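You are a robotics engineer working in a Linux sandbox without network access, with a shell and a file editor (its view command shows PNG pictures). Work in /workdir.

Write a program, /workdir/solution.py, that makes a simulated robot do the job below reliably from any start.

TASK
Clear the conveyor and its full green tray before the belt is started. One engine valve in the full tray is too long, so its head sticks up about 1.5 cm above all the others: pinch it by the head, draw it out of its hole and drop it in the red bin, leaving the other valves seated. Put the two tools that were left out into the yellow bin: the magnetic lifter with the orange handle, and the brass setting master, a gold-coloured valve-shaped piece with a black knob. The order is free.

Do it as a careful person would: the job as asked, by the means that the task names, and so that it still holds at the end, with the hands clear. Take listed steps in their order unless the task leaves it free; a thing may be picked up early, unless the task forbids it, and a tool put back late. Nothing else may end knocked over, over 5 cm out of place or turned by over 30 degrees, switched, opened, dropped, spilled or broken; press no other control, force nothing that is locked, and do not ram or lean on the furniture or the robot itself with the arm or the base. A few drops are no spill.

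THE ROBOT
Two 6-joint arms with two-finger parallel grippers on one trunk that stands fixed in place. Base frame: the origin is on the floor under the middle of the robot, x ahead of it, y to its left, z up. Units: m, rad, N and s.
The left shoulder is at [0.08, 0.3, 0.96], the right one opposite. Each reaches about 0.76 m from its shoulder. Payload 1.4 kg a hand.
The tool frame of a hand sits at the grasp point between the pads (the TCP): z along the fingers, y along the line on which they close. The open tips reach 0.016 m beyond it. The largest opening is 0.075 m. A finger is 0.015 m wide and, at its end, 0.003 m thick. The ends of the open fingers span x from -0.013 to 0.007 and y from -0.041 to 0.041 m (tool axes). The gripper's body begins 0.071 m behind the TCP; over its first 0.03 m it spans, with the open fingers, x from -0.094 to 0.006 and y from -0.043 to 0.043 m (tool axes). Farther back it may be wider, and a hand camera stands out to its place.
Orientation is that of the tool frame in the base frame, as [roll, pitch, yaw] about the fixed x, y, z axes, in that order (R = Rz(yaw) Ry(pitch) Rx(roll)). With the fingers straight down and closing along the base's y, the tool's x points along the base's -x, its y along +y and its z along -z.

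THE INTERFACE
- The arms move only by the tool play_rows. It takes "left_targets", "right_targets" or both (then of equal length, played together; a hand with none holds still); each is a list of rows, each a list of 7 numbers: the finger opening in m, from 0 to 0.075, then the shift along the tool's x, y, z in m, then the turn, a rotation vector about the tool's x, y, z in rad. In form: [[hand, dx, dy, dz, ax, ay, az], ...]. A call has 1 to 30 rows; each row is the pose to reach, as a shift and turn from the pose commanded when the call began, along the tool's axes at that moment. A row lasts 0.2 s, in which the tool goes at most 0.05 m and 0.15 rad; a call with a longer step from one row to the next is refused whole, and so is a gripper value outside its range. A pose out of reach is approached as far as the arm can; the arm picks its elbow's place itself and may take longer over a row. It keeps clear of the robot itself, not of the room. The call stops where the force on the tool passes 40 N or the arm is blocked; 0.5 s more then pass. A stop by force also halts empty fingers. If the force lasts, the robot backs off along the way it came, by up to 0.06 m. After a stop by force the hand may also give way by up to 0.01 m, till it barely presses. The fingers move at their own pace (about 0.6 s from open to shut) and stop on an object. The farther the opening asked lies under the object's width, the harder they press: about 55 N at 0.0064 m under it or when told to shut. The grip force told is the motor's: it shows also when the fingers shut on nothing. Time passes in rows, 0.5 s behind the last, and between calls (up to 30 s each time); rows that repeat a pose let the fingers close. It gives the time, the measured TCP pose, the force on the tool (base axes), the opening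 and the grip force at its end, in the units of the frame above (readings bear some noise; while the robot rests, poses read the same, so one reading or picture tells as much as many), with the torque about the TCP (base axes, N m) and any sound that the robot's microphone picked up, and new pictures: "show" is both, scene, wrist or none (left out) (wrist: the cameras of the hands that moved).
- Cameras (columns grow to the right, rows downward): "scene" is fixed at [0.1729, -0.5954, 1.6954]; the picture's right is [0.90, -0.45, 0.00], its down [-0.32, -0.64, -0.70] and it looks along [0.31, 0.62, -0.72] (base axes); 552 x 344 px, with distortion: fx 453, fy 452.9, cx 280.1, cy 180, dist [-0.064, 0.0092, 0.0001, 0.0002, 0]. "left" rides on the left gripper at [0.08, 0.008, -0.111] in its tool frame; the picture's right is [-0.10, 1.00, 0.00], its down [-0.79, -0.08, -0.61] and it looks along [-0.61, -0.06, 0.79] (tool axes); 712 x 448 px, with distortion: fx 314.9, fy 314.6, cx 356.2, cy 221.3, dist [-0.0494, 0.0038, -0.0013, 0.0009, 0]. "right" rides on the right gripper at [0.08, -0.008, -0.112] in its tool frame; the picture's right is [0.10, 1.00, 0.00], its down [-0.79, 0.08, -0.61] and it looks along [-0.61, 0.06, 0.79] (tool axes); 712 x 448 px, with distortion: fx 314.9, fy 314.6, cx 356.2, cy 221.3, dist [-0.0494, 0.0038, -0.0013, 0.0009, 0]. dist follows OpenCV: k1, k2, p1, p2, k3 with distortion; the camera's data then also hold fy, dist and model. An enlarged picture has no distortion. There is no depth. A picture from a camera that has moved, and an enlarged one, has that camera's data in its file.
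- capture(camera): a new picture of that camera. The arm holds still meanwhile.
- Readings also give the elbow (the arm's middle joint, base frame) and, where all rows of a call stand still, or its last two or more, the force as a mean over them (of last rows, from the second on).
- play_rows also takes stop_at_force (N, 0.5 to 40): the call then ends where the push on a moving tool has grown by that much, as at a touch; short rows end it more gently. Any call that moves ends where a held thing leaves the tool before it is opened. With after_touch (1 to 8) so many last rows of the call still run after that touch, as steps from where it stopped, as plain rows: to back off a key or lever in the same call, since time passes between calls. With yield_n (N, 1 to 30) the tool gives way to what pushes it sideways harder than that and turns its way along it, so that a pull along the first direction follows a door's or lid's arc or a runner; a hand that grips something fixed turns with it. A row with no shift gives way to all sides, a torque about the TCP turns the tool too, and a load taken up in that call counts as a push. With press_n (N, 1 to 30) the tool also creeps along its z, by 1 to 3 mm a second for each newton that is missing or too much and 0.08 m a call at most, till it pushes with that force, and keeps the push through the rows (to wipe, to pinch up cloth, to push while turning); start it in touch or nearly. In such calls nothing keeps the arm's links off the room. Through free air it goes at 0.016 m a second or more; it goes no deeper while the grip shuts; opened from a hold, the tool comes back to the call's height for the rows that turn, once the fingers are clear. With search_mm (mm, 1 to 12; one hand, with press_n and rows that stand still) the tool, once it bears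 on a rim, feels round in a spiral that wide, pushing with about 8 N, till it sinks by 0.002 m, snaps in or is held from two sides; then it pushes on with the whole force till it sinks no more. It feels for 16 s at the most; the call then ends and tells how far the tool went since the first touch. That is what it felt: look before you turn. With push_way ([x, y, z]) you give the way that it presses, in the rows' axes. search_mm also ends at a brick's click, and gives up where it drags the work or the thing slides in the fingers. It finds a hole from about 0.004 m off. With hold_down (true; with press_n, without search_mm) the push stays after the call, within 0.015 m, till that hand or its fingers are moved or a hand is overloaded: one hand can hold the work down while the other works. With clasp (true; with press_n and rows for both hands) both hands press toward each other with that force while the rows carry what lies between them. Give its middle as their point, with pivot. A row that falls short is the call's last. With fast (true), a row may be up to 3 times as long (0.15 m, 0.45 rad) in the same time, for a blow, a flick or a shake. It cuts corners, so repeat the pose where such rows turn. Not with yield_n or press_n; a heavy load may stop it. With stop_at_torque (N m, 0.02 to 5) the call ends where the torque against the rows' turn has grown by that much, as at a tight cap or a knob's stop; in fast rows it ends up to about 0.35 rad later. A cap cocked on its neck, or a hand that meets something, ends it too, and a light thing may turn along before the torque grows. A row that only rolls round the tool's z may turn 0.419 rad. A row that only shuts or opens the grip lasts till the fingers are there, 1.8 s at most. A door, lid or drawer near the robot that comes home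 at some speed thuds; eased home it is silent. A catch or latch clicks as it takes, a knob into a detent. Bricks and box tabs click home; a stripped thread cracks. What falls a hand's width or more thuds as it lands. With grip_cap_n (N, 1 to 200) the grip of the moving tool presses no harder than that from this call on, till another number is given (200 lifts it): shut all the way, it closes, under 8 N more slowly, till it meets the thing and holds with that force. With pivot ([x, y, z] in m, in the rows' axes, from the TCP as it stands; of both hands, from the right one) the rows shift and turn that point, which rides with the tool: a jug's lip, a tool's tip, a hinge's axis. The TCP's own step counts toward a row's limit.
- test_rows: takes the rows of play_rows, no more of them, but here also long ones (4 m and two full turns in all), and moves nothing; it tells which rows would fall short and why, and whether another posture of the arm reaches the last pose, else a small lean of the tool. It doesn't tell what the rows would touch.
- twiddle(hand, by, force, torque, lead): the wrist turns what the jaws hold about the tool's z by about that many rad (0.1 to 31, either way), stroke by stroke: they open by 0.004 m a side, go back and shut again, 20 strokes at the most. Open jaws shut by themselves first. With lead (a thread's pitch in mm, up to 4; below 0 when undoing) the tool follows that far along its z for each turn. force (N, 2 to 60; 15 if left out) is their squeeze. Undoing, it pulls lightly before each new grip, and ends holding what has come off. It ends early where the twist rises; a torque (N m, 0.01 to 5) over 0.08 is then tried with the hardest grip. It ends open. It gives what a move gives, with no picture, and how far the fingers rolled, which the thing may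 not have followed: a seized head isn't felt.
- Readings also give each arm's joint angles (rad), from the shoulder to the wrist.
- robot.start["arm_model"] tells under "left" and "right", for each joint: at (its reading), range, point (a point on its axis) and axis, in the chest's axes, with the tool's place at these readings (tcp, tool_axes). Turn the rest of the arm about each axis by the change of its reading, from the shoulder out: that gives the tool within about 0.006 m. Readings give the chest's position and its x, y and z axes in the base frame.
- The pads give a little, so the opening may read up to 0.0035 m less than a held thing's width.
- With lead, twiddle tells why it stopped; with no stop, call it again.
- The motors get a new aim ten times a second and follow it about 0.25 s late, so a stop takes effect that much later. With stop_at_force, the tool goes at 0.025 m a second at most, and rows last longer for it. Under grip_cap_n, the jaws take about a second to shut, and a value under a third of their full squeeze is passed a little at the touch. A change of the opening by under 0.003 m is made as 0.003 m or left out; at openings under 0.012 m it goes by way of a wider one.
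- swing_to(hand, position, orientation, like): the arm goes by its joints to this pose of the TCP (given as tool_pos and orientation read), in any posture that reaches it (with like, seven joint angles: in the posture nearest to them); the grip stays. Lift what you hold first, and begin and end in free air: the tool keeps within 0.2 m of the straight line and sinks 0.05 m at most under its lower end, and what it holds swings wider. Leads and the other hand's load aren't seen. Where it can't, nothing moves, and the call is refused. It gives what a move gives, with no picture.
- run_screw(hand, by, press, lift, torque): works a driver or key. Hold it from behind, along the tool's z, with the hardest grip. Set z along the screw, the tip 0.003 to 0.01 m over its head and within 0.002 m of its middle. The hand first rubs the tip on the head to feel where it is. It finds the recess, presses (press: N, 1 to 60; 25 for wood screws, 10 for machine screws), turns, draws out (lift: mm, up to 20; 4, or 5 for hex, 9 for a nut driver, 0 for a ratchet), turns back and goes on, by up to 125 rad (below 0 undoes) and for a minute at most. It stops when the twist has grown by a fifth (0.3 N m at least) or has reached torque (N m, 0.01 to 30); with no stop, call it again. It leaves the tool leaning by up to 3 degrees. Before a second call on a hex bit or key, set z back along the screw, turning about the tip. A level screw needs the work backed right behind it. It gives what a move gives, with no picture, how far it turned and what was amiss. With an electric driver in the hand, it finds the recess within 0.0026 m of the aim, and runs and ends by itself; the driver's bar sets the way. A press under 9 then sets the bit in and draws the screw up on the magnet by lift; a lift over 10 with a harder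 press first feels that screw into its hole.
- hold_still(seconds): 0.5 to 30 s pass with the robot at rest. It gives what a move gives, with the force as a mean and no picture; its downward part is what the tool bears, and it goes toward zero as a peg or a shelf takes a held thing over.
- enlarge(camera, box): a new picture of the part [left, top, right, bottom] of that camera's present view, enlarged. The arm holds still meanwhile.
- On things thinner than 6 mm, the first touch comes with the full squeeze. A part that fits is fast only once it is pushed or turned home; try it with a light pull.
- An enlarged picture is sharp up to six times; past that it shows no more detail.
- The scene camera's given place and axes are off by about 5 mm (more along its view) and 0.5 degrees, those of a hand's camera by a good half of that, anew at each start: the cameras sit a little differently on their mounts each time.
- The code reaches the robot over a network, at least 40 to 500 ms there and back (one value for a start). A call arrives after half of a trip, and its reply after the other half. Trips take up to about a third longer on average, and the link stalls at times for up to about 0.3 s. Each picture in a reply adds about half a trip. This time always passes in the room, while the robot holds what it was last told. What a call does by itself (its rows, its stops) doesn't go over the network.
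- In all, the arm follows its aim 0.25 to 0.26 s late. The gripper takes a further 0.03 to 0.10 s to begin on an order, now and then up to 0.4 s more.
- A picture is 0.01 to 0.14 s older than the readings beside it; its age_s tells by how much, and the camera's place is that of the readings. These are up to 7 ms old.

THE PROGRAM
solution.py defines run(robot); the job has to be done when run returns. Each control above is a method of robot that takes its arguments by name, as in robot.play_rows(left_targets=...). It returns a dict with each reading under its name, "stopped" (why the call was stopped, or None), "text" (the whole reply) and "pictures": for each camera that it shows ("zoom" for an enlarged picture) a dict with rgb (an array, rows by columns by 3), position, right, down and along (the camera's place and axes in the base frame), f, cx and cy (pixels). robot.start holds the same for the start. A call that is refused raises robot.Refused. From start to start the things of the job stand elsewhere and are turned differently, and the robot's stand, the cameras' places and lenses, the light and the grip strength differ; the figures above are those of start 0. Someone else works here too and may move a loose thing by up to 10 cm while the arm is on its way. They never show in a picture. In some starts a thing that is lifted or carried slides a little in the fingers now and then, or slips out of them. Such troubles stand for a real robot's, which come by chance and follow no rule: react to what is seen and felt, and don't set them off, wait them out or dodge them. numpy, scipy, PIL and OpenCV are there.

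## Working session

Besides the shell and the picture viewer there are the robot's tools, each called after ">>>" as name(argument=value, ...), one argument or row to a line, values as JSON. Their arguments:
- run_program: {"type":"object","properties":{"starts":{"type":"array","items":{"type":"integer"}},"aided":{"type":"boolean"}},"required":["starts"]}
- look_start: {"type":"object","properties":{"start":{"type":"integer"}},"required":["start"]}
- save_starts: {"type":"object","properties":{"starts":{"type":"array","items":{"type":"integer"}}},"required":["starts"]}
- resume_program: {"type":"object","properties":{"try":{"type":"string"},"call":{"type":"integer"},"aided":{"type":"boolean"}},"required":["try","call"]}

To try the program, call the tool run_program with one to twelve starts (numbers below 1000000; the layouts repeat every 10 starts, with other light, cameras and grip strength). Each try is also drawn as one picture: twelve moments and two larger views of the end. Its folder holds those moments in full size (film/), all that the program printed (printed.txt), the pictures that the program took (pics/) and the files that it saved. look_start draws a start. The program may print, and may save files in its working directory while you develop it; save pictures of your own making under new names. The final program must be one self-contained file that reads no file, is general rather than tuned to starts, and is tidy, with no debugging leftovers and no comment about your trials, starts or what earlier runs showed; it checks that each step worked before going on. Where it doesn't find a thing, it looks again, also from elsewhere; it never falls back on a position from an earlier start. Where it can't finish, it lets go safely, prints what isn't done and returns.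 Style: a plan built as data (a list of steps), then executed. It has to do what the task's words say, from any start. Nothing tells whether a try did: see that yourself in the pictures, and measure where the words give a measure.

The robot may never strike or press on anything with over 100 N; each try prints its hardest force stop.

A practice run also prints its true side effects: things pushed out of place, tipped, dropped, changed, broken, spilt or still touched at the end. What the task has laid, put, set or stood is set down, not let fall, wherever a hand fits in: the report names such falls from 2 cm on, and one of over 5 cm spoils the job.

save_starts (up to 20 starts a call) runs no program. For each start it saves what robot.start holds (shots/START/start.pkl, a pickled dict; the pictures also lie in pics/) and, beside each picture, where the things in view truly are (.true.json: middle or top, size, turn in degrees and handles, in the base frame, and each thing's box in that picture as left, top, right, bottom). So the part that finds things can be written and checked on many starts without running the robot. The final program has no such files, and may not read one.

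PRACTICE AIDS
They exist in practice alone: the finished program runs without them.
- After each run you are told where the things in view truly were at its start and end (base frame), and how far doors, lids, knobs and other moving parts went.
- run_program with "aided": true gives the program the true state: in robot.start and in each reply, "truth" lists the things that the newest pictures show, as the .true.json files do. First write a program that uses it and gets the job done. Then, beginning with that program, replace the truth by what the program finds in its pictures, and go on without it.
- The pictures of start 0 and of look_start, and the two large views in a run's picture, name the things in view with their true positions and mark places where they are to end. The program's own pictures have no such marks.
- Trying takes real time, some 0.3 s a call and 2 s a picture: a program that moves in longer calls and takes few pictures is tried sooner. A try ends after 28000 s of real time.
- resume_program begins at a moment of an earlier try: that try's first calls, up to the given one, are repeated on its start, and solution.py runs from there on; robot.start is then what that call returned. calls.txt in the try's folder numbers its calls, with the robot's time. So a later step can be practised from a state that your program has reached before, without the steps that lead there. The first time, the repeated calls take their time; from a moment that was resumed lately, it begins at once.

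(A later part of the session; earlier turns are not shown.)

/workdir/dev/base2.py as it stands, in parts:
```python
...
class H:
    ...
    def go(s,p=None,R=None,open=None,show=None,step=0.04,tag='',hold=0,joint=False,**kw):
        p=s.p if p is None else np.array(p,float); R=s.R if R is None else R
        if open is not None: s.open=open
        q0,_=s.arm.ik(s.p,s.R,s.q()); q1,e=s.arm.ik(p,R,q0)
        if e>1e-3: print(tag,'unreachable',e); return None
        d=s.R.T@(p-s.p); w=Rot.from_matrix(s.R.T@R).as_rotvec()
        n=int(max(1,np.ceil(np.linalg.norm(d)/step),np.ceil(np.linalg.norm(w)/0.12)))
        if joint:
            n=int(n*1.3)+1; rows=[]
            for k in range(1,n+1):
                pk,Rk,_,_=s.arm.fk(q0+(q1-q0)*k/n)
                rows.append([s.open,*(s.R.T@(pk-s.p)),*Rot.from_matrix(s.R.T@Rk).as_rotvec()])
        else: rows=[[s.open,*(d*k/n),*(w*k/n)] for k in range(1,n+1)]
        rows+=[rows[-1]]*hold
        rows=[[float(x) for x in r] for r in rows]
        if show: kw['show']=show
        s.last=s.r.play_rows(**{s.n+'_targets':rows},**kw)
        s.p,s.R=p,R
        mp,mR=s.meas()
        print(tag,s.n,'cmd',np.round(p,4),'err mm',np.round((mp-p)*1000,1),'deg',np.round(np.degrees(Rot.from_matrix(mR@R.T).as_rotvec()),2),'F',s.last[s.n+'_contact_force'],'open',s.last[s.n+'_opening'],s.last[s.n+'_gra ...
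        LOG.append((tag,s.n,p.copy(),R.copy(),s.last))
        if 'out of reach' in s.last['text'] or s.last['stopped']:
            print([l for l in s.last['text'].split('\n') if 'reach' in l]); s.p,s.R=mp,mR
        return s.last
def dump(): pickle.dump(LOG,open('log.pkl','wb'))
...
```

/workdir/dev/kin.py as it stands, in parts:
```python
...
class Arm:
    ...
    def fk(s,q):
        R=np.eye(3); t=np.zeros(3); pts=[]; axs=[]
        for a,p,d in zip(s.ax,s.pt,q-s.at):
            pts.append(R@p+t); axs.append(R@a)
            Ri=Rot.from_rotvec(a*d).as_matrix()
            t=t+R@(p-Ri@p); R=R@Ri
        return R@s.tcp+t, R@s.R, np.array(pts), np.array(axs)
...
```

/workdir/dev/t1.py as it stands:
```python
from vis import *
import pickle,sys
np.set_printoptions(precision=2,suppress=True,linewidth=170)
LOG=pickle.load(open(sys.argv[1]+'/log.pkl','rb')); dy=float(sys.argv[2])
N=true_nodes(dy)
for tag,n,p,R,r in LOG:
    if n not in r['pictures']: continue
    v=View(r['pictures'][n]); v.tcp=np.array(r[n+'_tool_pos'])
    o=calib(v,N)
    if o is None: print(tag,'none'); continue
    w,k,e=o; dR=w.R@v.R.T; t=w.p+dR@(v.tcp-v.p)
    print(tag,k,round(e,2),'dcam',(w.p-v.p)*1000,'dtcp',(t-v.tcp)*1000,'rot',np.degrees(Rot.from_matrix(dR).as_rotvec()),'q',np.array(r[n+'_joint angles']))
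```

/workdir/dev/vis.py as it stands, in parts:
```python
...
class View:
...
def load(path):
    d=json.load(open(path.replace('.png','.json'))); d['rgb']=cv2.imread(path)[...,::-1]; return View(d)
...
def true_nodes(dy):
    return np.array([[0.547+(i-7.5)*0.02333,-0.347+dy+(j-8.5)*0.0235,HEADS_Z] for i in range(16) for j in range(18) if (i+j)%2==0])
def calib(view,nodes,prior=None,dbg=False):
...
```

>>> run_program(
  starts=[8,2,3],
  aided=true,
)

```text
start 8: the program crashed; ended at 14 s after 8 calls; force stops 0; side effects: none; picture: runs/004_start8/film.png
truly, at the start (base frame, m): long engine valve middle [0.582, -0.288, 0.881], turned -180.0 degrees; reject bin middle [0.488, 0.079, 0.835], turned -90.0 degrees; brass setting master middle [0.468, 0.218, 0.814], turned 180.0 degrees; rework bin middle [0.608, 0.08, 0.835], turned -90.0 degrees; magnetic lifter middle [0.59, 0.277, 0.814], turned 180.0 degrees; engine valve middle [0.372, -0.453, 0.882], turned 180.0 degrees; engine valve middle [0.372, -0.5, 0.882], turned -180.0 degrees; engine valve middle [0.372, -0.406, 0.882], turned 180.0 degrees; engine valve middle [0.372, -0.547, 0.882], turned 180.0 degrees; engine valve middle [0.395, -0.476, 0.882], turned 180.0 degrees; engine valve middle [0.395, -0.429, 0.882], turned -180.0 degrees; engine valve middle [0.395, -0.523, 0.882], turned -180.0 degrees; engine valve middle [0.372, -0.359, 0.882], turned -180.0 degrees; engine valve middle [0.395, -0.382, 0.882], turned -180.0 degrees; engine valve middle [0.419, -0.453, 0.882], turned 180.0 degrees; engine valve middle [0.419, -0.5, 0.882], turned 180.0 degrees
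truly, at the end (base frame, m): long engine valve middle [0.582, -0.288, 0.881], turned -180.0 degrees; reject bin middle [0.488, 0.079, 0.835], turned -90.0 degrees; brass setting master middle [0.468, 0.218, 0.814], turned 180.0 degrees; rework bin middle [0.608, 0.08, 0.835], turned -90.0 degrees; magnetic lifter middle [0.59, 0.277, 0.814], turned 180.0 degrees; engine valve middle [0.488, -0.288, 0.882], turned 180.0 degrees; engine valve middle [0.465, -0.312, 0.882], turned 180.0 degrees; engine valve middle [0.465, -0.265, 0.882], turned -180.0 degrees; engine valve middle [0.442, -0.288, 0.882], turned -180.0 degrees; engine valve middle [0.512, -0.312, 0.882], turned -180.0 degrees; engine valve middle [0.488, -0.335, 0.882], turned -180.0 degrees; engine valve middle [0.512, -0.265, 0.882], turned 180.0 degrees; engine valve middle [0.442, -0.335, 0.882], turned 180.0 degrees; engine valve middle [0.488, -0.241, 0.882], turned -180.0 degrees; engine valve middle [0.535, -0.288, 0.882], turned -180.0 degrees; engine valve middle [0.419, -0.312, 0.882], turned -180.0 degrees
R0 right cmd [ 0.42 -0.4   1.07] err mm [-4.  -1.3  1.3] deg [-0.36  0.18 -0.04] F [-3.6, 1.6, -3.2] open 0.0749 0.0 stop None t 2.0
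R1 right cmd [ 0.48 -0.3   1.04] err mm [-3.  -0.4  1.7] deg [0.3  0.06 0.43] F [-8.3, -1.3, -4.2] open 0.0749 0.0 stop None t 3.9
R2 right cmd [ 0.48 -0.3   1.04] err mm [-0.3  1.4  0.8] deg [-0.18  0.02  0.68] F [6.4, -1.1, 4.2] open 0.0749 0.1 stop None t 5.4
R3 right cmd [ 0.48 -0.3   1.04] err mm [-1.2 -0.6  1.5] deg [ 0.57 -0.11 -0.51] F [-8.4, 0.5, -6.5] open 0.0749 0.1 stop None t 6.8
R4 right cmd [ 0.48 -0.3   1.04] err mm [0.7 0.1 0.1] deg [ 0.28  0.06 -0.36] F [0.0, -1.1, 0.6] open 0.0749 0.0 stop None t 8.3
R5 right cmd [ 0.48 -0.3   1.04] err mm [-1.6  1.4 -0.1] deg [-0.19  0.12  0.54] F [-3.2, 0.0, -1.9] open 0.0749 0.0 stop None t 9.7
R6 right cmd [ 0.48 -0.3   1.04] err mm [ 0.9  1.4 -3.9] deg [-0.23  0.81  0.35] F [4.7, 0.9, 2.5] open 0.0749 0.0 stop None t 13.6
Traceback (most recent call last):
  File "solution.py", line 77, in run
    R.go(p,P(*o),tag=f'R{k}',show='wrist',joint=True)
    ~~~~^^^^^^^^^^^^^^^^^^^^^^^^^^^^^^^^^^^^^^^^^^^^^
  File "solution.py", line 60, in go
    s.last=s.r.play_rows(**{s.n+'_targets':rows},**kw)
           ~~~~~~~~~~~~~^^^^^^^^^^^^^^^^^^^^^^^^^^^^^^
Refused: the rows must be a list of 1 to 30 entries

start 2: the program crashed; ended at 14 s after 8 calls; force stops 0; side effects: none; picture: runs/004_start2/film.png
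truly, at the start (base frame, m): long engine valve middle [0.582, -0.238, 0.881], turned -180.0 degrees; reject bin middle [0.488, 0.129, 0.835], turned -90.0 degrees; brass setting master middle [0.468, 0.268, 0.814], turned 180.0 degrees; rework bin middle [0.616, 0.062, 0.835], turned 91.0 degrees; magnetic lifter middle [0.59, 0.327, 0.814], turned 180.0 degrees; engine valve middle [0.372, -0.45, 0.882], turned -180.0 degrees; engine valve middle [0.372, -0.497, 0.882], turned 180.0 degrees; engine valve middle [0.372, -0.403, 0.882], turned 180.0 degrees; engine valve middle [0.395, -0.473, 0.882], turned -180.0 degrees; engine valve middle [0.395, -0.426, 0.882], turned 180.0 degrees; engine valve middle [0.372, -0.356, 0.882], turned 180.0 degrees; engine valve middle [0.395, -0.52, 0.882], turned -180.0 degrees; engine valve middle [0.395, -0.379, 0.882], turned -180.0 degrees; engine valve middle [0.419, -0.45, 0.882], turned 180.0 degrees; engine valve middle [0.419, -0.497, 0.882], turned -180.0 degrees; engine valve middle [0.419, -0.403, 0.882], turned 180.0 degrees
truly, at the end (base frame, m): long engine valve middle [0.582, -0.238, 0.881], turned -180.0 degrees; reject bin middle [0.488, 0.129, 0.835], turned -90.0 degrees; brass setting master middle [0.468, 0.268, 0.814], turned 180.0 degrees; rework bin middle [0.616, 0.062, 0.835], turned 91.0 degrees; magnetic lifter middle [0.59, 0.327, 0.814], turned 180.0 degrees; engine valve middle [0.488, -0.285, 0.882], turned -180.0 degrees; engine valve middle [0.465, -0.309, 0.882], turned -180.0 degrees; engine valve middle [0.512, -0.309, 0.882], turned 180.0 degrees; engine valve middle [0.488, -0.332, 0.882], turned -180.0 degrees; engine valve middle [0.465, -0.262, 0.882], turned 180.0 degrees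; engine valve middle [0.442, -0.285, 0.882], turned 180.0 degrees; engine valve middle [0.512, -0.262, 0.882], turned -180.0 degrees; engine valve middle [0.442, -0.332, 0.882], turned -180.0 degrees; engine valve middle [0.535, -0.285, 0.882], turned 180.0 degrees; engine valve middle [0.488, -0.238, 0.882], turned 180.0 degrees; engine valve middle [0.465, -0.356, 0.882], turned 180.0 degrees
R0 right cmd [ 0.42 -0.4   1.07] err mm [-2.8 -2.4  1.2] deg [-0.46  0.    0.15] F [-7.1, 1.6, -6.3] open 0.075 0.1 stop None t 2.0
R1 right cmd [ 0.48 -0.3   1.04] err mm [-2.8 -0.6  1.3] deg [0.19 0.12 0.39] F [-5.2, -0.2, -4.1] open 0.075 0.0 stop None t 3.9
R2 right cmd [ 0.48 -0.3   1.04] err mm [ 0.4  1.1 -1.7] deg [-0.18  0.33  0.36] F [4.8, 0.0, 3.1] open 0.075 0.0 stop None t 5.5
R3 right cmd [ 0.48 -0.3   1.04] err mm [-0.8 -1.4  0.6] deg [ 0.25  0.   -0.63] F [-3.5, -0.7, -1.9] open 0.075 0.0 stop None t 7.0
R4 right cmd [ 0.48 -0.3   1.04] err mm [-0.2 -0.6 -3.9] deg [ 0.23  0.65 -0.53] F [-5.5, -0.9, -4.8] open 0.075 0.0 stop None t 8.5
R5 right cmd [ 0.48 -0.3   1.04] err mm [-1.3  1.1  0.6] deg [-0.3   0.    0.67] F [-10.4, -0.6, -6.4] open 0.075 0.3 stop None t 10.1
R6 right cmd [ 0.48 -0.3   1.04] err mm [ 0.2  0.5 -3.5] deg [-0.18  0.53  0.43] F [9.6, -1.3, 4.4] open 0.075 0.0 stop None t 14.0
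Traceback (most recent call last):
  File "solution.py", line 77, in run
    R.go(p,P(*o),tag=f'R{k}',show='wrist',joint=True)
    ~~~~^^^^^^^^^^^^^^^^^^^^^^^^^^^^^^^^^^^^^^^^^^^^^
  File "solution.py", line 60, in go
    s.last=s.r.play_rows(**{s.n+'_targets':rows},**kw)
           ~~~~~~~~~~~~~^^^^^^^^^^^^^^^^^^^^^^^^^^^^^^
Refused: the rows must be a list of 1 to 30 entries

start 3: the program crashed; ended at 15 s after 8 calls; force stops 0; side effects: none; picture: runs/004_start3/film.png
truly, at the start (base frame, m): long engine valve middle [0.582, -0.188, 0.881], turned -180.0 degrees; reject bin middle [0.488, 0.179, 0.835], turned -90.0 degrees; brass setting master middle [0.468, 0.318, 0.814], turned 180.0 degrees; rework bin middle [0.616, 0.138, 0.835], turned -92.0 degrees; magnetic lifter middle [0.59, 0.377, 0.814], turned 180.0 degrees; engine valve middle [0.372, -0.447, 0.882], turned 180.0 degrees; engine valve middle [0.372, -0.4, 0.882], turned -180.0 degrees; engine valve middle [0.395, -0.47, 0.882], turned -180.0 degrees; engine valve middle [0.395, -0.423, 0.882], turned -180.0 degrees; engine valve middle [0.372, -0.353, 0.882], turned 180.0 degrees; engine valve middle [0.395, -0.376, 0.882], turned 180.0 degrees; engine valve middle [0.419, -0.447, 0.882], turned -180.0 degrees; engine valve middle [0.419, -0.4, 0.882], turned 180.0 degrees; engine valve middle [0.442, -0.47, 0.882], turned 180.0 degrees; engine valve middle [0.395, -0.329, 0.882], turned -180.0 degrees; engine valve middle [0.442, -0.423, 0.882], turned -180.0 degrees
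truly, at the end (base frame, m): long engine valve middle [0.582, -0.188, 0.881], turned -180.0 degrees; reject bin middle [0.488, 0.179, 0.835], turned -90.0 degrees; brass setting master middle [0.468, 0.318, 0.814], turned 180.0 degrees; rework bin middle [0.616, 0.138, 0.835], turned -92.0 degrees; magnetic lifter middle [0.59, 0.377, 0.814], turned 180.0 degrees; engine valve middle [0.488, -0.282, 0.882], turned -180.0 degrees; engine valve middle [0.465, -0.306, 0.882], turned 180.0 degrees; engine valve middle [0.512, -0.306, 0.882], turned -180.0 degrees; engine valve middle [0.488, -0.329, 0.882], turned 180.0 degrees; engine valve middle [0.465, -0.259, 0.882], turned -180.0 degrees; engine valve middle [0.442, -0.282, 0.882], turned -180.0 degrees; engine valve middle [0.512, -0.259, 0.882], turned 180.0 degrees; engine valve middle [0.442, -0.329, 0.882], turned -180.0 degrees; engine valve middle [0.535, -0.282, 0.882], turned 180.0 degrees; engine valve middle [0.465, -0.353, 0.882], turned -180.0 degrees; engine valve middle [0.488, -0.235, 0.882], turned -180.0 degrees
R0 right cmd [ 0.42 -0.4   1.07] err mm [-2.1 -0.1  0.9] deg [-0.3  -0.11 -0.02] F [-7.7, 3.4, -6.5] open 0.0749 0.0 stop None t 2.1
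R1 right cmd [ 0.48 -0.3   1.04] err mm [-1.5 -1.   1.1] deg [0.3  0.12 0.32] F [-3.4, -0.5, -2.0] open 0.0749 0.1 stop None t 4.1
R2 right cmd [ 0.48 -0.3   1.04] err mm [ 0.5  0.9 -3.7] deg [-0.23  0.65  0.53] F [-1.9, -0.1, -2.5] open 0.0749 0.1 stop None t 5.8
R3 right cmd [ 0.48 -0.3   1.04] err mm [-0.9  0.1 -2.6] deg [ 0.2   0.4  -0.31] F [-5.1, 0.0, -3.7] open 0.0749 0.1 stop None t 7.4
R4 right cmd [ 0.48 -0.3   1.04] err mm [ 1.5 -1.2 -2.7] deg [ 0.58  0.35 -0.34] F [1.2, -1.0, -0.8] open 0.0749 0.0 stop None t 9.1
R5 right cmd [ 0.48 -0.3   1.04] err mm [-0.8  1.1 -1.2] deg [-0.46  0.06  0.73] F [-5.5, 0.3, -2.9] open 0.0749 0.0 stop None t 10.7
R6 right cmd [ 0.48 -0.3   1.04] err mm [ 0.1  0.9 -3.9] deg [-0.21  0.69  0.53] F [8.1, -0.6, 4.4] open 0.0749 0.0 stop None t 14.8
Traceback (most recent call last):
  File "solution.py", line 77, in run
    R.go(p,P(*o),tag=f'R{k}',show='wrist',joint=True)
    ~~~~^^^^^^^^^^^^^^^^^^^^^^^^^^^^^^^^^^^^^^^^^^^^^
  File "solution.py", line 60, in go
    s.last=s.r.play_rows(**{s.n+'_targets':rows},**kw)
           ~~~~~~~~~~~~~^^^^^^^^^^^^^^^^^^^^^^^^^^^^^^
Refused: the rows must be a list of 1 to 30 entries
```

```bash
cd /workdir; python3 - <<'EOF'
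s=open('solution.py').read()
s=s.replace("n=int(n*1.3)+1; rows=[]","n=min(30,int(n*1.3)+1); rows=[]")
s=s.replace("LOG=[]\n","LOG=[]\n_f=open('out.txt','w')\nimport builtins\ndef print(*a): builtins.print(*a,file=_f,flush=True)\n")
open('solution.py','w').write(s)
s=open('dev/base2.py').read()
s=s.replace("n=int(n*1.3)+1; rows=[]","n=min(30,int(n*1.3)+1); rows=[]")
s=s.replace("LOG=[]\n","LOG=[]\n_f=open('out.txt','w')\nimport builtins\ndef print(*a): builtins.print(*a,file=_f,flush=True)\n")
open('dev/base2.py','w').write(s)
EOF
```

```text
(no output)
```

>>> run_program(
  starts=[8,2,3],
)

```text
start 8: the program crashed; ended at 0 s after 0 calls; force stops 0; side effects: none; picture: runs/005_start8/film.png
truly, at the start (base frame, m): long engine valve middle [0.582, -0.288, 0.881], turned -180.0 degrees; reject bin middle [0.488, 0.079, 0.835], turned -90.0 degrees; brass setting master middle [0.468, 0.218, 0.814], turned 180.0 degrees; rework bin middle [0.608, 0.08, 0.835], turned -90.0 degrees; magnetic lifter middle [0.59, 0.277, 0.814], turned 180.0 degrees; engine valve middle [0.372, -0.453, 0.882], turned 180.0 degrees; engine valve middle [0.372, -0.5, 0.882], turned -180.0 degrees; engine valve middle [0.372, -0.406, 0.882], turned 180.0 degrees; engine valve middle [0.372, -0.547, 0.882], turned 180.0 degrees; engine valve middle [0.395, -0.476, 0.882], turned 180.0 degrees; engine valve middle [0.395, -0.429, 0.882], turned -180.0 degrees; engine valve middle [0.395, -0.523, 0.882], turned -180.0 degrees; engine valve middle [0.372, -0.359, 0.882], turned -180.0 degrees; engine valve middle [0.395, -0.382, 0.882], turned -180.0 degrees; engine valve middle [0.419, -0.453, 0.882], turned 180.0 degrees; engine valve middle [0.419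, -0.5, 0.882], turned 180.0 degrees
truly, at the end (base frame, m): long engine valve middle [0.582, -0.288, 0.881], turned -180.0 degrees; reject bin middle [0.488, 0.079, 0.835], turned -90.0 degrees; brass setting master middle [0.468, 0.218, 0.814], turned 180.0 degrees; rework bin middle [0.608, 0.08, 0.835], turned -90.0 degrees; magnetic lifter middle [0.59, 0.277, 0.814], turned 180.0 degrees; engine valve middle [0.372, -0.453, 0.882], turned 180.0 degrees; engine valve middle [0.372, -0.5, 0.882], turned -180.0 degrees; engine valve middle [0.372, -0.406, 0.882], turned 180.0 degrees; engine valve middle [0.372, -0.547, 0.882], turned 180.0 degrees; engine valve middle [0.395, -0.476, 0.882], turned 180.0 degrees; engine valve middle [0.395, -0.429, 0.882], turned -180.0 degrees; engine valve middle [0.395, -0.523, 0.882], turned -180.0 degrees; engine valve middle [0.372, -0.359, 0.882], turned -180.0 degrees; engine valve middle [0.395, -0.382, 0.882], turned -180.0 degrees; engine valve middle [0.419, -0.453, 0.882], turned 180.0 degrees; engine valve middle [0.419, -0.5, 0.882], turned 180.0 degrees
Traceback (most recent call last):
  File "solution.py", line 74, in run
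    T={t['name']:t for t in robot.start['truth']}
                            ~~~~~~~~~~~^^^^^^^^^
KeyError: 'truth'

start 2: the program crashed; ended at 0 s after 0 calls; force stops 0; side effects: none; picture: runs/005_start2/film.png
truly, at the start (base frame, m): long engine valve middle [0.582, -0.238, 0.881], turned -180.0 degrees; reject bin middle [0.488, 0.129, 0.835], turned -90.0 degrees; brass setting master middle [0.468, 0.268, 0.814], turned 180.0 degrees; rework bin middle [0.616, 0.062, 0.835], turned 91.0 degrees; magnetic lifter middle [0.59, 0.327, 0.814], turned 180.0 degrees; engine valve middle [0.372, -0.45, 0.882], turned -180.0 degrees; engine valve middle [0.372, -0.497, 0.882], turned 180.0 degrees; engine valve middle [0.372, -0.403, 0.882], turned 180.0 degrees; engine valve middle [0.395, -0.473, 0.882], turned -180.0 degrees; engine valve middle [0.395, -0.426, 0.882], turned 180.0 degrees; engine valve middle [0.372, -0.356, 0.882], turned 180.0 degrees; engine valve middle [0.395, -0.52, 0.882], turned -180.0 degrees; engine valve middle [0.395, -0.379, 0.882], turned -180.0 degrees; engine valve middle [0.419, -0.45, 0.882], turned 180.0 degrees; engine valve middle [0.419, -0.497, 0.882], turned -180.0 degrees; engine valve middle [0.419, -0.403, 0.882], turned 180.0 degrees
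truly, at the end (base frame, m): long engine valve middle [0.582, -0.238, 0.881], turned -180.0 degrees; reject bin middle [0.488, 0.129, 0.835], turned -90.0 degrees; brass setting master middle [0.468, 0.268, 0.814], turned 180.0 degrees; rework bin middle [0.616, 0.062, 0.835], turned 91.0 degrees; magnetic lifter middle [0.59, 0.327, 0.814], turned 180.0 degrees; engine valve middle [0.372, -0.45, 0.882], turned -180.0 degrees; engine valve middle [0.372, -0.497, 0.882], turned 180.0 degrees; engine valve middle [0.372, -0.403, 0.882], turned 180.0 degrees; engine valve middle [0.395, -0.473, 0.882], turned -180.0 degrees; engine valve middle [0.395, -0.426, 0.882], turned 180.0 degrees; engine valve middle [0.372, -0.356, 0.882], turned 180.0 degrees; engine valve middle [0.395, -0.52, 0.882], turned -180.0 degrees; engine valve middle [0.395, -0.379, 0.882], turned -180.0 degrees; engine valve middle [0.419, -0.45, 0.882], turned 180.0 degrees; engine valve middle [0.419, -0.497, 0.882], turned -180.0 degrees; engine valve middle [0.419, -0.403, 0.882], turned 180.0 degrees
Traceback (most recent call last):
  File "solution.py", line 74, in run
    T={t['name']:t for t in robot.start['truth']}
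                            ~~~~~~~~~~~^^^^^^^^^
KeyError: 'truth'

start 3: the program crashed; ended at 0 s after 0 calls; force stops 0; side effects: none; picture: runs/005_start3/film.png
truly, at the start (base frame, m): long engine valve middle [0.582, -0.188, 0.881], turned -180.0 degrees; reject bin middle [0.488, 0.179, 0.835], turned -90.0 degrees; brass setting master middle [0.468, 0.318, 0.814], turned 180.0 degrees; rework bin middle [0.616, 0.138, 0.835], turned -92.0 degrees; magnetic lifter middle [0.59, 0.377, 0.814], turned 180.0 degrees; engine valve middle [0.372, -0.447, 0.882], turned 180.0 degrees; engine valve middle [0.372, -0.4, 0.882], turned -180.0 degrees; engine valve middle [0.395, -0.47, 0.882], turned -180.0 degrees; engine valve middle [0.395, -0.423, 0.882], turned -180.0 degrees; engine valve middle [0.372, -0.353, 0.882], turned 180.0 degrees; engine valve middle [0.395, -0.376, 0.882], turned 180.0 degrees; engine valve middle [0.419, -0.447, 0.882], turned -180.0 degrees; engine valve middle [0.419, -0.4, 0.882], turned 180.0 degrees; engine valve middle [0.442, -0.47, 0.882], turned 180.0 degrees; engine valve middle [0.395, -0.329, 0.882], turned -180.0 degrees; engine valve middle [0.442, -0.423, 0.882], turned -180.0 degrees
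truly, at the end (base frame, m): long engine valve middle [0.582, -0.188, 0.881], turned -180.0 degrees; reject bin middle [0.488, 0.179, 0.835], turned -90.0 degrees; brass setting master middle [0.468, 0.318, 0.814], turned 180.0 degrees; rework bin middle [0.616, 0.138, 0.835], turned -92.0 degrees; magnetic lifter middle [0.59, 0.377, 0.814], turned 180.0 degrees; engine valve middle [0.372, -0.447, 0.882], turned 180.0 degrees; engine valve middle [0.372, -0.4, 0.882], turned -180.0 degrees; engine valve middle [0.395, -0.47, 0.882], turned -180.0 degrees; engine valve middle [0.395, -0.423, 0.882], turned -180.0 degrees; engine valve middle [0.372, -0.353, 0.882], turned 180.0 degrees; engine valve middle [0.395, -0.376, 0.882], turned 180.0 degrees; engine valve middle [0.419, -0.447, 0.882], turned -180.0 degrees; engine valve middle [0.419, -0.4, 0.882], turned 180.0 degrees; engine valve middle [0.442, -0.47, 0.882], turned 180.0 degrees; engine valve middle [0.395, -0.329, 0.882], turned -180.0 degrees; engine valve middle [0.442, -0.423, 0.882], turned -180.0 degrees
Traceback (most recent call last):
  File "solution.py", line 74, in run
    T={t['name']:t for t in robot.start['truth']}
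                            ~~~~~~~~~~~^^^^^^^^^
KeyError: 'truth'
```

>>> run_program(
  starts=[8,2,3],
  aided=true,
)

```text
start 8: the program ran to its end; ended at 64 s after 24 calls; force stops 0; side effects: none; picture: runs/006_start8/film.png
truly, at the start (base frame, m): long engine valve middle [0.582, -0.288, 0.881], turned -180.0 degrees; reject bin middle [0.488, 0.079, 0.835], turned -90.0 degrees; brass setting master middle [0.468, 0.218, 0.814], turned 180.0 degrees; rework bin middle [0.608, 0.08, 0.835], turned -90.0 degrees; magnetic lifter middle [0.59, 0.277, 0.814], turned 180.0 degrees; engine valve middle [0.372, -0.453, 0.882], turned 180.0 degrees; engine valve middle [0.372, -0.5, 0.882], turned -180.0 degrees; engine valve middle [0.372, -0.406, 0.882], turned 180.0 degrees; engine valve middle [0.372, -0.547, 0.882], turned 180.0 degrees; engine valve middle [0.395, -0.476, 0.882], turned 180.0 degrees; engine valve middle [0.395, -0.429, 0.882], turned -180.0 degrees; engine valve middle [0.395, -0.523, 0.882], turned -180.0 degrees; engine valve middle [0.372, -0.359, 0.882], turned -180.0 degrees; engine valve middle [0.395, -0.382, 0.882], turned -180.0 degrees; engine valve middle [0.419, -0.453, 0.882], turned 180.0 degrees; engine valve middle [0.419, -0.5, 0.882], turned 180.0 degrees
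truly, at the end (base frame, m): long engine valve middle [0.582, -0.288, 0.881], turned -180.0 degrees; reject bin middle [0.488, 0.079, 0.835], turned -90.0 degrees; brass setting master middle [0.468, 0.218, 0.814], turned 180.0 degrees; rework bin middle [0.608, 0.08, 0.835], turned -90.0 degrees; magnetic lifter middle [0.59, 0.277, 0.814], turned 180.0 degrees; engine valve middle [0.442, -0.147, 0.882], turned 180.0 degrees; engine valve middle [0.465, -0.124, 0.882], turned -180.0 degrees; engine valve middle [0.465, -0.171, 0.882], turned 180.0 degrees; engine valve middle [0.419, -0.124, 0.882], turned -180.0 degrees; engine valve middle [0.488, -0.147, 0.882], turned 180.0 degrees; engine valve middle [0.419, -0.171, 0.882], turned 180.0 degrees; engine valve middle [0.442, -0.194, 0.882], turned 180.0 degrees; engine valve middle [0.395, -0.147, 0.882], turned -180.0 degrees; engine valve middle [0.512, -0.124, 0.882], turned 180.0 degrees; engine valve middle [0.488, -0.194, 0.882], turned 180.0 degrees; engine valve middle [0.512, -0.171, 0.882], turned -180.0 degrees

start 2: the program ran to its end; ended at 65 s after 24 calls; force stops 0; side effects: none; picture: runs/006_start2/film.png
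truly, at the start (base frame, m): long engine valve middle [0.582, -0.238, 0.881], turned -180.0 degrees; reject bin middle [0.488, 0.129, 0.835], turned -90.0 degrees; brass setting master middle [0.468, 0.268, 0.814], turned 180.0 degrees; rework bin middle [0.616, 0.062, 0.835], turned 91.0 degrees; magnetic lifter middle [0.59, 0.327, 0.814], turned 180.0 degrees; engine valve middle [0.372, -0.45, 0.882], turned -180.0 degrees; engine valve middle [0.372, -0.497, 0.882], turned 180.0 degrees; engine valve middle [0.372, -0.403, 0.882], turned 180.0 degrees; engine valve middle [0.395, -0.473, 0.882], turned -180.0 degrees; engine valve middle [0.395, -0.426, 0.882], turned 180.0 degrees; engine valve middle [0.372, -0.356, 0.882], turned 180.0 degrees; engine valve middle [0.395, -0.52, 0.882], turned -180.0 degrees; engine valve middle [0.395, -0.379, 0.882], turned -180.0 degrees; engine valve middle [0.419, -0.45, 0.882], turned 180.0 degrees; engine valve middle [0.419, -0.497, 0.882], turned -180.0 degrees; engine valve middle [0.419, -0.403, 0.882], turned 180.0 degrees
truly, at the end (base frame, m): long engine valve middle [0.582, -0.238, 0.881], turned -180.0 degrees; reject bin middle [0.488, 0.129, 0.835], turned -90.0 degrees; brass setting master middle [0.468, 0.268, 0.814], turned 180.0 degrees; rework bin middle [0.616, 0.062, 0.835], turned 91.0 degrees; magnetic lifter middle [0.59, 0.327, 0.814], turned 180.0 degrees; engine valve middle [0.442, -0.097, 0.882], turned 180.0 degrees; engine valve middle [0.465, -0.074, 0.882], turned -180.0 degrees; engine valve middle [0.465, -0.121, 0.882], turned 180.0 degrees; engine valve middle [0.419, -0.074, 0.882], turned -180.0 degrees; engine valve middle [0.419, -0.121, 0.882], turned 180.0 degrees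; engine valve middle [0.488, -0.097, 0.882], turned 180.0 degrees; engine valve middle [0.442, -0.144, 0.882], turned 180.0 degrees; engine valve middle [0.395, -0.097, 0.882], turned -180.0 degrees; engine valve middle [0.488, -0.144, 0.882], turned 180.0 degrees; engine valve middle [0.512, -0.074, 0.882], turned 180.0 degrees; engine valve middle [0.512, -0.121, 0.882], turned -180.0 degrees

start 3: the program ran to its end; ended at 69 s after 24 calls; force stops 0; side effects: none; picture: runs/006_start3/film.png
truly, at the start (base frame, m): long engine valve middle [0.582, -0.188, 0.881], turned -180.0 degrees; reject bin middle [0.488, 0.179, 0.835], turned -90.0 degrees; brass setting master middle [0.468, 0.318, 0.814], turned 180.0 degrees; rework bin middle [0.616, 0.138, 0.835], turned -92.0 degrees; magnetic lifter middle [0.59, 0.377, 0.814], turned 180.0 degrees; engine valve middle [0.372, -0.447, 0.882], turned 180.0 degrees; engine valve middle [0.372, -0.4, 0.882], turned -180.0 degrees; engine valve middle [0.395, -0.47, 0.882], turned -180.0 degrees; engine valve middle [0.395, -0.423, 0.882], turned -180.0 degrees; engine valve middle [0.372, -0.353, 0.882], turned 180.0 degrees; engine valve middle [0.395, -0.376, 0.882], turned 180.0 degrees; engine valve middle [0.419, -0.447, 0.882], turned -180.0 degrees; engine valve middle [0.419, -0.4, 0.882], turned 180.0 degrees; engine valve middle [0.442, -0.47, 0.882], turned 180.0 degrees; engine valve middle [0.395, -0.329, 0.882], turned -180.0 degrees; engine valve middle [0.442, -0.423, 0.882], turned -180.0 degrees
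truly, at the end (base frame, m): long engine valve middle [0.582, -0.188, 0.881], turned -180.0 degrees; reject bin middle [0.488, 0.179, 0.835], turned -90.0 degrees; brass setting master middle [0.468, 0.318, 0.814], turned 180.0 degrees; rework bin middle [0.616, 0.138, 0.835], turned -92.0 degrees; magnetic lifter middle [0.59, 0.377, 0.814], turned 180.0 degrees; engine valve middle [0.442, -0.047, 0.882], turned 180.0 degrees; engine valve middle [0.465, -0.071, 0.882], turned 180.0 degrees; engine valve middle [0.465, -0.024, 0.882], turned -180.0 degrees; engine valve middle [0.419, -0.071, 0.882], turned 180.0 degrees; engine valve middle [0.419, -0.024, 0.882], turned -180.0 degrees; engine valve middle [0.488, -0.047, 0.882], turned 180.0 degrees; engine valve middle [0.442, -0.094, 0.882], turned 180.0 degrees; engine valve middle [0.395, -0.047, 0.882], turned -180.0 degrees; engine valve middle [0.488, -0.094, 0.882], turned 180.0 degrees; engine valve middle [0.395, -0.094, 0.882], turned -180.0 degrees; engine valve middle [0.372, -0.447, 0.882], turned 180.0 degrees
```

```bash
cd /workdir/dev; python3 t1.py ../runs/006_start8 0 | sed 's/dcam.*dtcp/dtcp/'; echo; python3 t1.py ../runs/006_start2 0.05| sed 's/dcam.*dtcp/dtcp/;s/ q .*//'; echo; python3 t1.py ../runs/006_start3 0.1| sed 's/dcam.*dtcp/dtcp/;s/ q .*//'
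```

```text
R0 96 0.38 dtcp [-4.9  -5.15  0.36] rot [-3.08 -1.43  4.01] q [-0.29  0.31  0.    1.09  1.41  1.48 -0.27]
R1 90 0.39 dtcp [-3.65 -1.95  1.18] rot [-2.86 -2.    4.08] q [-0.    0.47  0.    0.98  1.34  1.56 -0.  ]
R2 87 0.35 dtcp [-4.6  -0.18 -0.06] rot [-3.11 -1.93  4.24] q [-0.03  0.47  0.    1.    1.32  1.56  0.31]
R3 90 0.4 dtcp [-3.54 -1.99  1.09] rot [-2.94 -2.01  3.89] q [-0.01  0.48  0.    0.98  1.34  1.57  0.  ]
R4 86 0.3 dtcp [-1.97 -1.85  2.1 ] rot [-2.6  -1.95  3.96] q [ 0.03  0.47  0.    1.    1.32  1.57 -0.31]
R5 88 0.32 dtcp [-3.51  0.16  0.99] rot [-3.05 -1.97  4.33] q [ 0.01  0.48  0.    0.98  1.33  1.57 -0.01]
R6 76 0.5 dtcp [-7.66  2.98 -1.98] rot [-3.79 -1.64  4.17] q [-0.11  0.33  0.    1.25  1.23  1.53  1.28]
R7 62 0.34 dtcp [0.77 2.8  5.59] rot [-2.44 -1.5   3.93] q [ 0.11  0.32  0.    1.27  1.22  1.61 -1.28]
R8 89 0.36 dtcp [-5.96  2.62  1.08] rot [-3.21 -1.26  4.21] q [0.04 0.41 0.   1.09 1.26 1.79 0.52]
R9 76 0.36 dtcp [-1.41 -1.58  1.32] rot [-2.91 -2.65  4.01] q [-0.04  0.41  0.    1.09  1.26  1.35 -0.51]
R10 47 0.32 dtcp [-6.4  -1.29  1.55] rot [-3.88 -1.87  2.74] q [0.04 0.54 0.   1.   0.91 1.59 0.03]
R11 51 0.36 dtcp [-5.02 -1.33  0.58] rot [-3.93 -1.77  2.78] q [0.04 0.53 0.   1.24 0.69 1.59 0.03]
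R12 59 0.32 dtcp [-5.39 -1.34  1.33] rot [-3.93 -1.93  2.75] q [0.04 0.4  0.   1.31 0.74 1.59 0.03]
R13 64 0.31 dtcp [-4.79 -0.46  1.35] rot [-3.68 -1.99  3.3 ] q [0.04 0.53 0.   1.03 1.02 1.59 0.03]
R14 51 0.3 dtcp [-7.31 -0.26  0.31] rot [-3.98 -0.4   3.01] q [-0.29  0.49  0.    1.17  0.79  1.6   0.04]
R15 31 0.31 dtcp [ 19.58 -24.36   1.78] rot [-3.36 -3.01  2.75] q [ 0.3   0.41  0.    1.29  0.75  1.54 -0.03]
R16 81 0.46 dtcp [-4.2  -5.42 -0.38] rot [-2.79 -1.05  4.52] q [-0.47  0.21  0.    1.28  1.43  1.46 -0.46]
L0 11 0.26 dtcp [ 21.03 -22.55 -12.19] rot [-0.75  1.1   0.89] q [0.29 0.21 0.   1.26 1.34 1.67 0.28]
L1 42 0.42 dtcp [ -2.45   5.54 -12.61] rot [1.43 1.12 0.61] q [0.81 0.58 0.   0.84 1.01 1.59 0.03]
L2 44 0.47 dtcp [ -1.69   6.4  -13.04] rot [1.65 1.26 0.65] q [ 0.85  0.59  0.    0.85  1.01  1.61 -0.29]
L3 39 0.45 dtcp [ 43.18   4.53 -12.31] rot [1.53 1.07 0.22] q [0.82 0.59 0.   0.84 1.01 1.6  0.02]
L4 59 0.41 dtcp [  1.1    7.92 -14.36] rot [1.98 1.28 1.13] q [ 0.91  0.48  0.    1.11  0.87  1.65 -1.12]
L5 59 0.32 dtcp [ 22.12 -21.54 -11.5 ] rot [0.87 1.05 0.47] q [0.72 0.44 0.   1.19 0.83 1.53 1.33]
L6 48 0.48 dtcp [ -0.57   6.21 -14.73] rot [1.24 1.3  0.41] q [0.87 0.72 0.   0.85 0.71 1.63 0.06]

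R0 92 0.39 dtcp [-8.55  3.87 -8.4 ] rot [ 1.67  3.98 -0.11]
R1 93 0.34 dtcp [-8.18 -1.34 -8.12] rot [ 0.51  4.19 -0.01]
R2 90 0.3 dtcp [-7.51  2.86 -9.19] rot [0.5  4.13 0.25]
R3 88 0.35 dtcp [-8.03 -1.59 -8.3 ] rot [ 0.45  4.14 -0.15]
R4 88 0.36 dtcp [-7.9  -3.93 -8.67] rot [ 0.32  4.34 -0.14]
R5 89 0.35 dtcp [-8.08  0.43 -9.07] rot [0.26 4.21 0.69]
R6 71 0.52 dtcp [-2.29  7.99 -9.61] rot [0.18 3.85 0.17]
R7 55 0.28 dtcp [43.03 -8.49 -9.29] rot [-0.26  4.84 -0.35]
R8 91 0.4 dtcp [ -7.22   4.08 -10.23] rot [0.2  3.9  0.31]
R9 80 0.32 dtcp [ 15.69 -73.5   -9.79] rot [0.46 4.47 0.21]
R10 62 0.3 dtcp [ -8.44  -2.41 -18.36] rot [0.05 4.55 0.23]
R11 50 0.41 dtcp [ -7.73  -2.49 -18.1 ] rot [0.16 4.43 0.09]
R12 71 0.41 dtcp [ -7.05  -2.09 -18.13] rot [0.16 4.22 0.08]
R13 71 0.36 dtcp [ -7.94  -2.46 -14.07] rot [0.21 4.18 0.03]
R14 47 0.28 dtcp [ -6.02   8.67 -18.01] rot [1.79 4.08 0.47]
R15 48 0.36 dtcp [ 17.08 -33.31 -18.29] rot [-0.9   4.34  0.09]
R16 81 0.53 dtcp [-4.77  8.12 -7.4 ] rot [2.42 3.89 0.05]
L0 14 0.32 dtcp [-23.54 -23.11  -7.3 ] rot [ 0.33 -0.18  1.81]
L1 42 0.45 dtcp [ -0.47  -0.11 -11.32] rot [1.09 0.09 1.77]
L2 42 0.49 dtcp [ -1.32   0.33 -11.47] rot [0.84 0.17 1.95]
L3 50 0.48 dtcp [ -1.66  -1.57 -10.61] rot [ 1.11 -0.07  1.37]
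L4 58 0.35 dtcp [ -1.93   1.34 -12.26] rot [1.32 0.34 1.68]
L5 53 0.37 dtcp [ 24.47 -71.91 -11.39] rot [1.15 0.19 1.8 ]
L6 43 0.53 dtcp [ -0.8    0.01 -13.35] rot [0.65 0.21 1.74]

R0 95 0.34 dtcp [ -2.92  10.36 -16.65] rot [2.76 7.32 0.28]
R1 85 0.31 dtcp [ -5.62   3.2  -15.83] rot [0.74 7.67 0.35]
R2 93 0.33 dtcp [ -4.25   6.2  -16.7 ] rot [0.95 7.62 0.6 ]
R3 90 0.31 dtcp [ -5.46   3.35 -16.34] rot [0.72 7.62 0.23]
R4 88 0.28 dtcp [ -6.56   2.27 -16.66] rot [0.38 7.77 0.32]
R5 81 0.29 dtcp [ -5.85   4.9  -16.39] rot [0.5  7.64 0.62]
R6 70 0.42 dtcp [  1.29   7.94 -19.19] rot [1.17 7.54 0.51]
R7 56 0.28 dtcp [ 41.73  -4.54 -18.45] rot [-0.38  7.85  0.1 ]
R8 83 0.31 dtcp [ -2.96   5.43 -17.6 ] rot [0.4  7.46 0.64]
R9 95 0.3 dtcp [ -6.61   4.31 -17.33] rot [0.66 7.88 0.56]
R10 none
R11 none
R12 none
R13 67 0.32 dtcp [ -4.93   3.22 -23.4 ] rot [0.29 7.68 0.31]
R14 none
R15 none
R16 69 0.38 dtcp [  0.8   16.64 -15.32] rot [4.16 6.91 0.51]
L0 32 0.44 dtcp [ 23.58 -22.19  -2.  ] rot [ 0.11 -2.2  -1.47]
L1 49 0.41 dtcp [-0.15 -0.57 -0.92] rot [ 0.28 -2.8  -1.04]
L2 43 0.38 dtcp [-0.33 -2.53 -0.5 ] rot [ 0.09 -2.61 -1.13]
L3 50 0.48 dtcp [-1.65 -2.79 -1.27] rot [ 0.29 -2.73 -1.33]
L4 58 0.43 dtcp [ 21.18 -28.92   0.63] rot [ 0.11 -1.9  -1.47]
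L5 51 0.32 dtcp [ 18.73 -22.01  -4.16] rot [ 0.73 -2.45 -0.98]
L6 46 0.53 dtcp [-1.67  0.21 -2.37] rot [ 0.29 -2.77 -0.82]
```

```bash
cd /workdir/dev; sed -i 's/(j-8.5)\*0.0235,HEADS_Z\] for i in range(16) for j in range(18) if (i+j)%2==0/(j-9.5)*0.0235,HEADS_Z] for i in range(16) for j in range(20) if (i+j)%2==1/' vis.py
cat > t2.py <<'EOF'
from vis import *
from kin import Arm
import pickle,sys
np.set_printoptions(precision=2,suppress=True,linewidth=170)
out={}
for run,dy,st in (('006_start8',0,8),('006_start2',0.05,2),('006_start3',0.1,3)):
    LOG=pickle.load(open(f'../runs/{run}/log.pkl','rb')); N=true_nodes(dy)
    start=pickle.load(open(f'../shots/{st}/start.pkl','rb'))
    for hand in ('right','left'):
        arm=Arm(start,hand); D=[]
        for tag,n,p,R,r in LOG:
            if n!=hand: continue
            v=View(r['pictures'][n]); v.tcp=np.array(r[n+'_tool_pos']); Rt=Rot.from_euler('xyz',r[n+'_orientation']).as_matrix()
            o=calib(v,N)
            if o is None: continue
            w=o[0]
            D.append((tag,np.array(r[n+'_joint angles'])[arm.idx],v.tcp,Rt,v.p,v.R,w.p,w.R))
        out[st,hand]=(arm,D)
pickle.dump(out,open('cal.pkl','wb'))
EOF
cat > t3.py <<'EOF'
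from vis import *
from kin import Arm
import pickle,sys
np.set_printoptions(precision=2,suppress=True,linewidth=170)
out=pickle.load(open('cal.pkl','rb'))
for key,(arm,D) in out.items():
    def pred(x,d):
        tag,q,t,Rt,cp,cR,wp,wR=d
        p0,R0,_,_=arm.fk(q); p1,R1,_,_=arm.fk(q+x[:6])
        dR=R1@R0.T; tt=t+p1-p0; RR=dR@Rt
        c=Rt.T@(cp-t)+x[6:9]; C=Rot.from_rotvec(x[9:12]).as_matrix()@Rt.T@cR
        return tt+RR@c,RR@C,tt,RR
    def err(x,d):
        p,R,tt,RR=pred(x,d); wp,wR=d[6:8]
        dR=wR@R.T; return np.r_[(wp+dR@(tt-p)-tt)*1000,np.degrees(Rot.from_matrix(dR).as_rotvec())]
    def res(x): return np.r_[np.concatenate([err(x,d)/[1.5,1.5,1.5,.3,.3,.3] for d in D]),x[:6]/0.06,x[6:9]/0.003,x[9:12]/0.005]
    r=least_squares(res,np.zeros(12),loss='cauchy',x_scale=0.01)
    E=np.array([err(r.x,d) for d in D])
    fkerr=np.array([np.linalg.norm(arm.fk(d[1])[0]-d[2]) for d in D]).max()
    print(key,'b deg',np.degrees(r.x[:6]),'cam mm',r.x[6:9]*1000,np.degrees(r.x[9:]),'fk err',round(fkerr*1000,2))
    ok=np.abs(E[:,:3]).max(1)<12
    print('   n',ok.sum(),len(D),'rms',np.sqrt((E[ok]**2).mean(0)),'max',np.abs(E[ok]).max(0))
EOF
python3 t2.py; python3 t3.py
```

```text
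(8, 'right') b deg [ 0.95 -1.84  2.87 -2.45  1.82 -3.97] cam mm [ 4.28 -0.91 -0.97] [-0.12 -0.53  0.  ] fk err 0.84
   n 17 17 rms [0.9  1.9  0.78 0.16 0.12 0.18] max [2.01 5.04 1.59 0.32 0.24 0.31]
(8, 'left') b deg [-0.31  0.21  1.62 -0.17  0.5   0.21] cam mm [ 2.22 -1.03 -0.4 ] [0.37 0.23 0.02] fk err 0.74
   n 6 7 rms [1.21 0.81 1.17 0.53 0.26 0.21] max [2.71 1.29 2.67 1.27 0.58 0.38]
(2, 'right') b deg [-0.31  3.6  -3.2   3.89 -0.02 -0.18] cam mm [ 4.58 -0.05 -3.66] [-0.51 -0.03 -0.  ] fk err 0.83
   n 15 17 rms [0.9  3.98 1.52 0.12 0.13 0.23] max [2.59 8.26 4.16 0.33 0.28 0.65]
(2, 'left') b deg [ 0.59  0.27  1.8  -1.16  2.11  1.41] cam mm [ 0.62 -0.73  0.13] [ 0.15 -0.17  0.01] fk err 0.73
   n 6 7 rms [0.83 0.67 1.04 0.52 0.17 0.26] max [1.51 1.2  1.97 1.24 0.3  0.45]
(3, 'right') b deg [ 0.11  7.18 -7.83  8.29 -0.46 -0.07] cam mm [ 0.52  2.04 -0.68] [-0.24  0.05 -0.03] fk err 0.67
   n 11 12 rms [0.72 4.2  3.54 0.1  0.13 0.16] max [ 1.94 11.58  9.64  0.23  0.28  0.23]
(3, 'left') b deg [ 0.88 -1.69  3.26 -3.03  1.14 -1.38] cam mm [-0.18  1.73  0.31] [-0.07 -0.36 -0.02] fk err 0.93
   n 7 7 rms [0.7  1.33 1.32 0.4  0.17 0.14] max [1.41 2.54 3.06 1.02 0.35 0.26]
```

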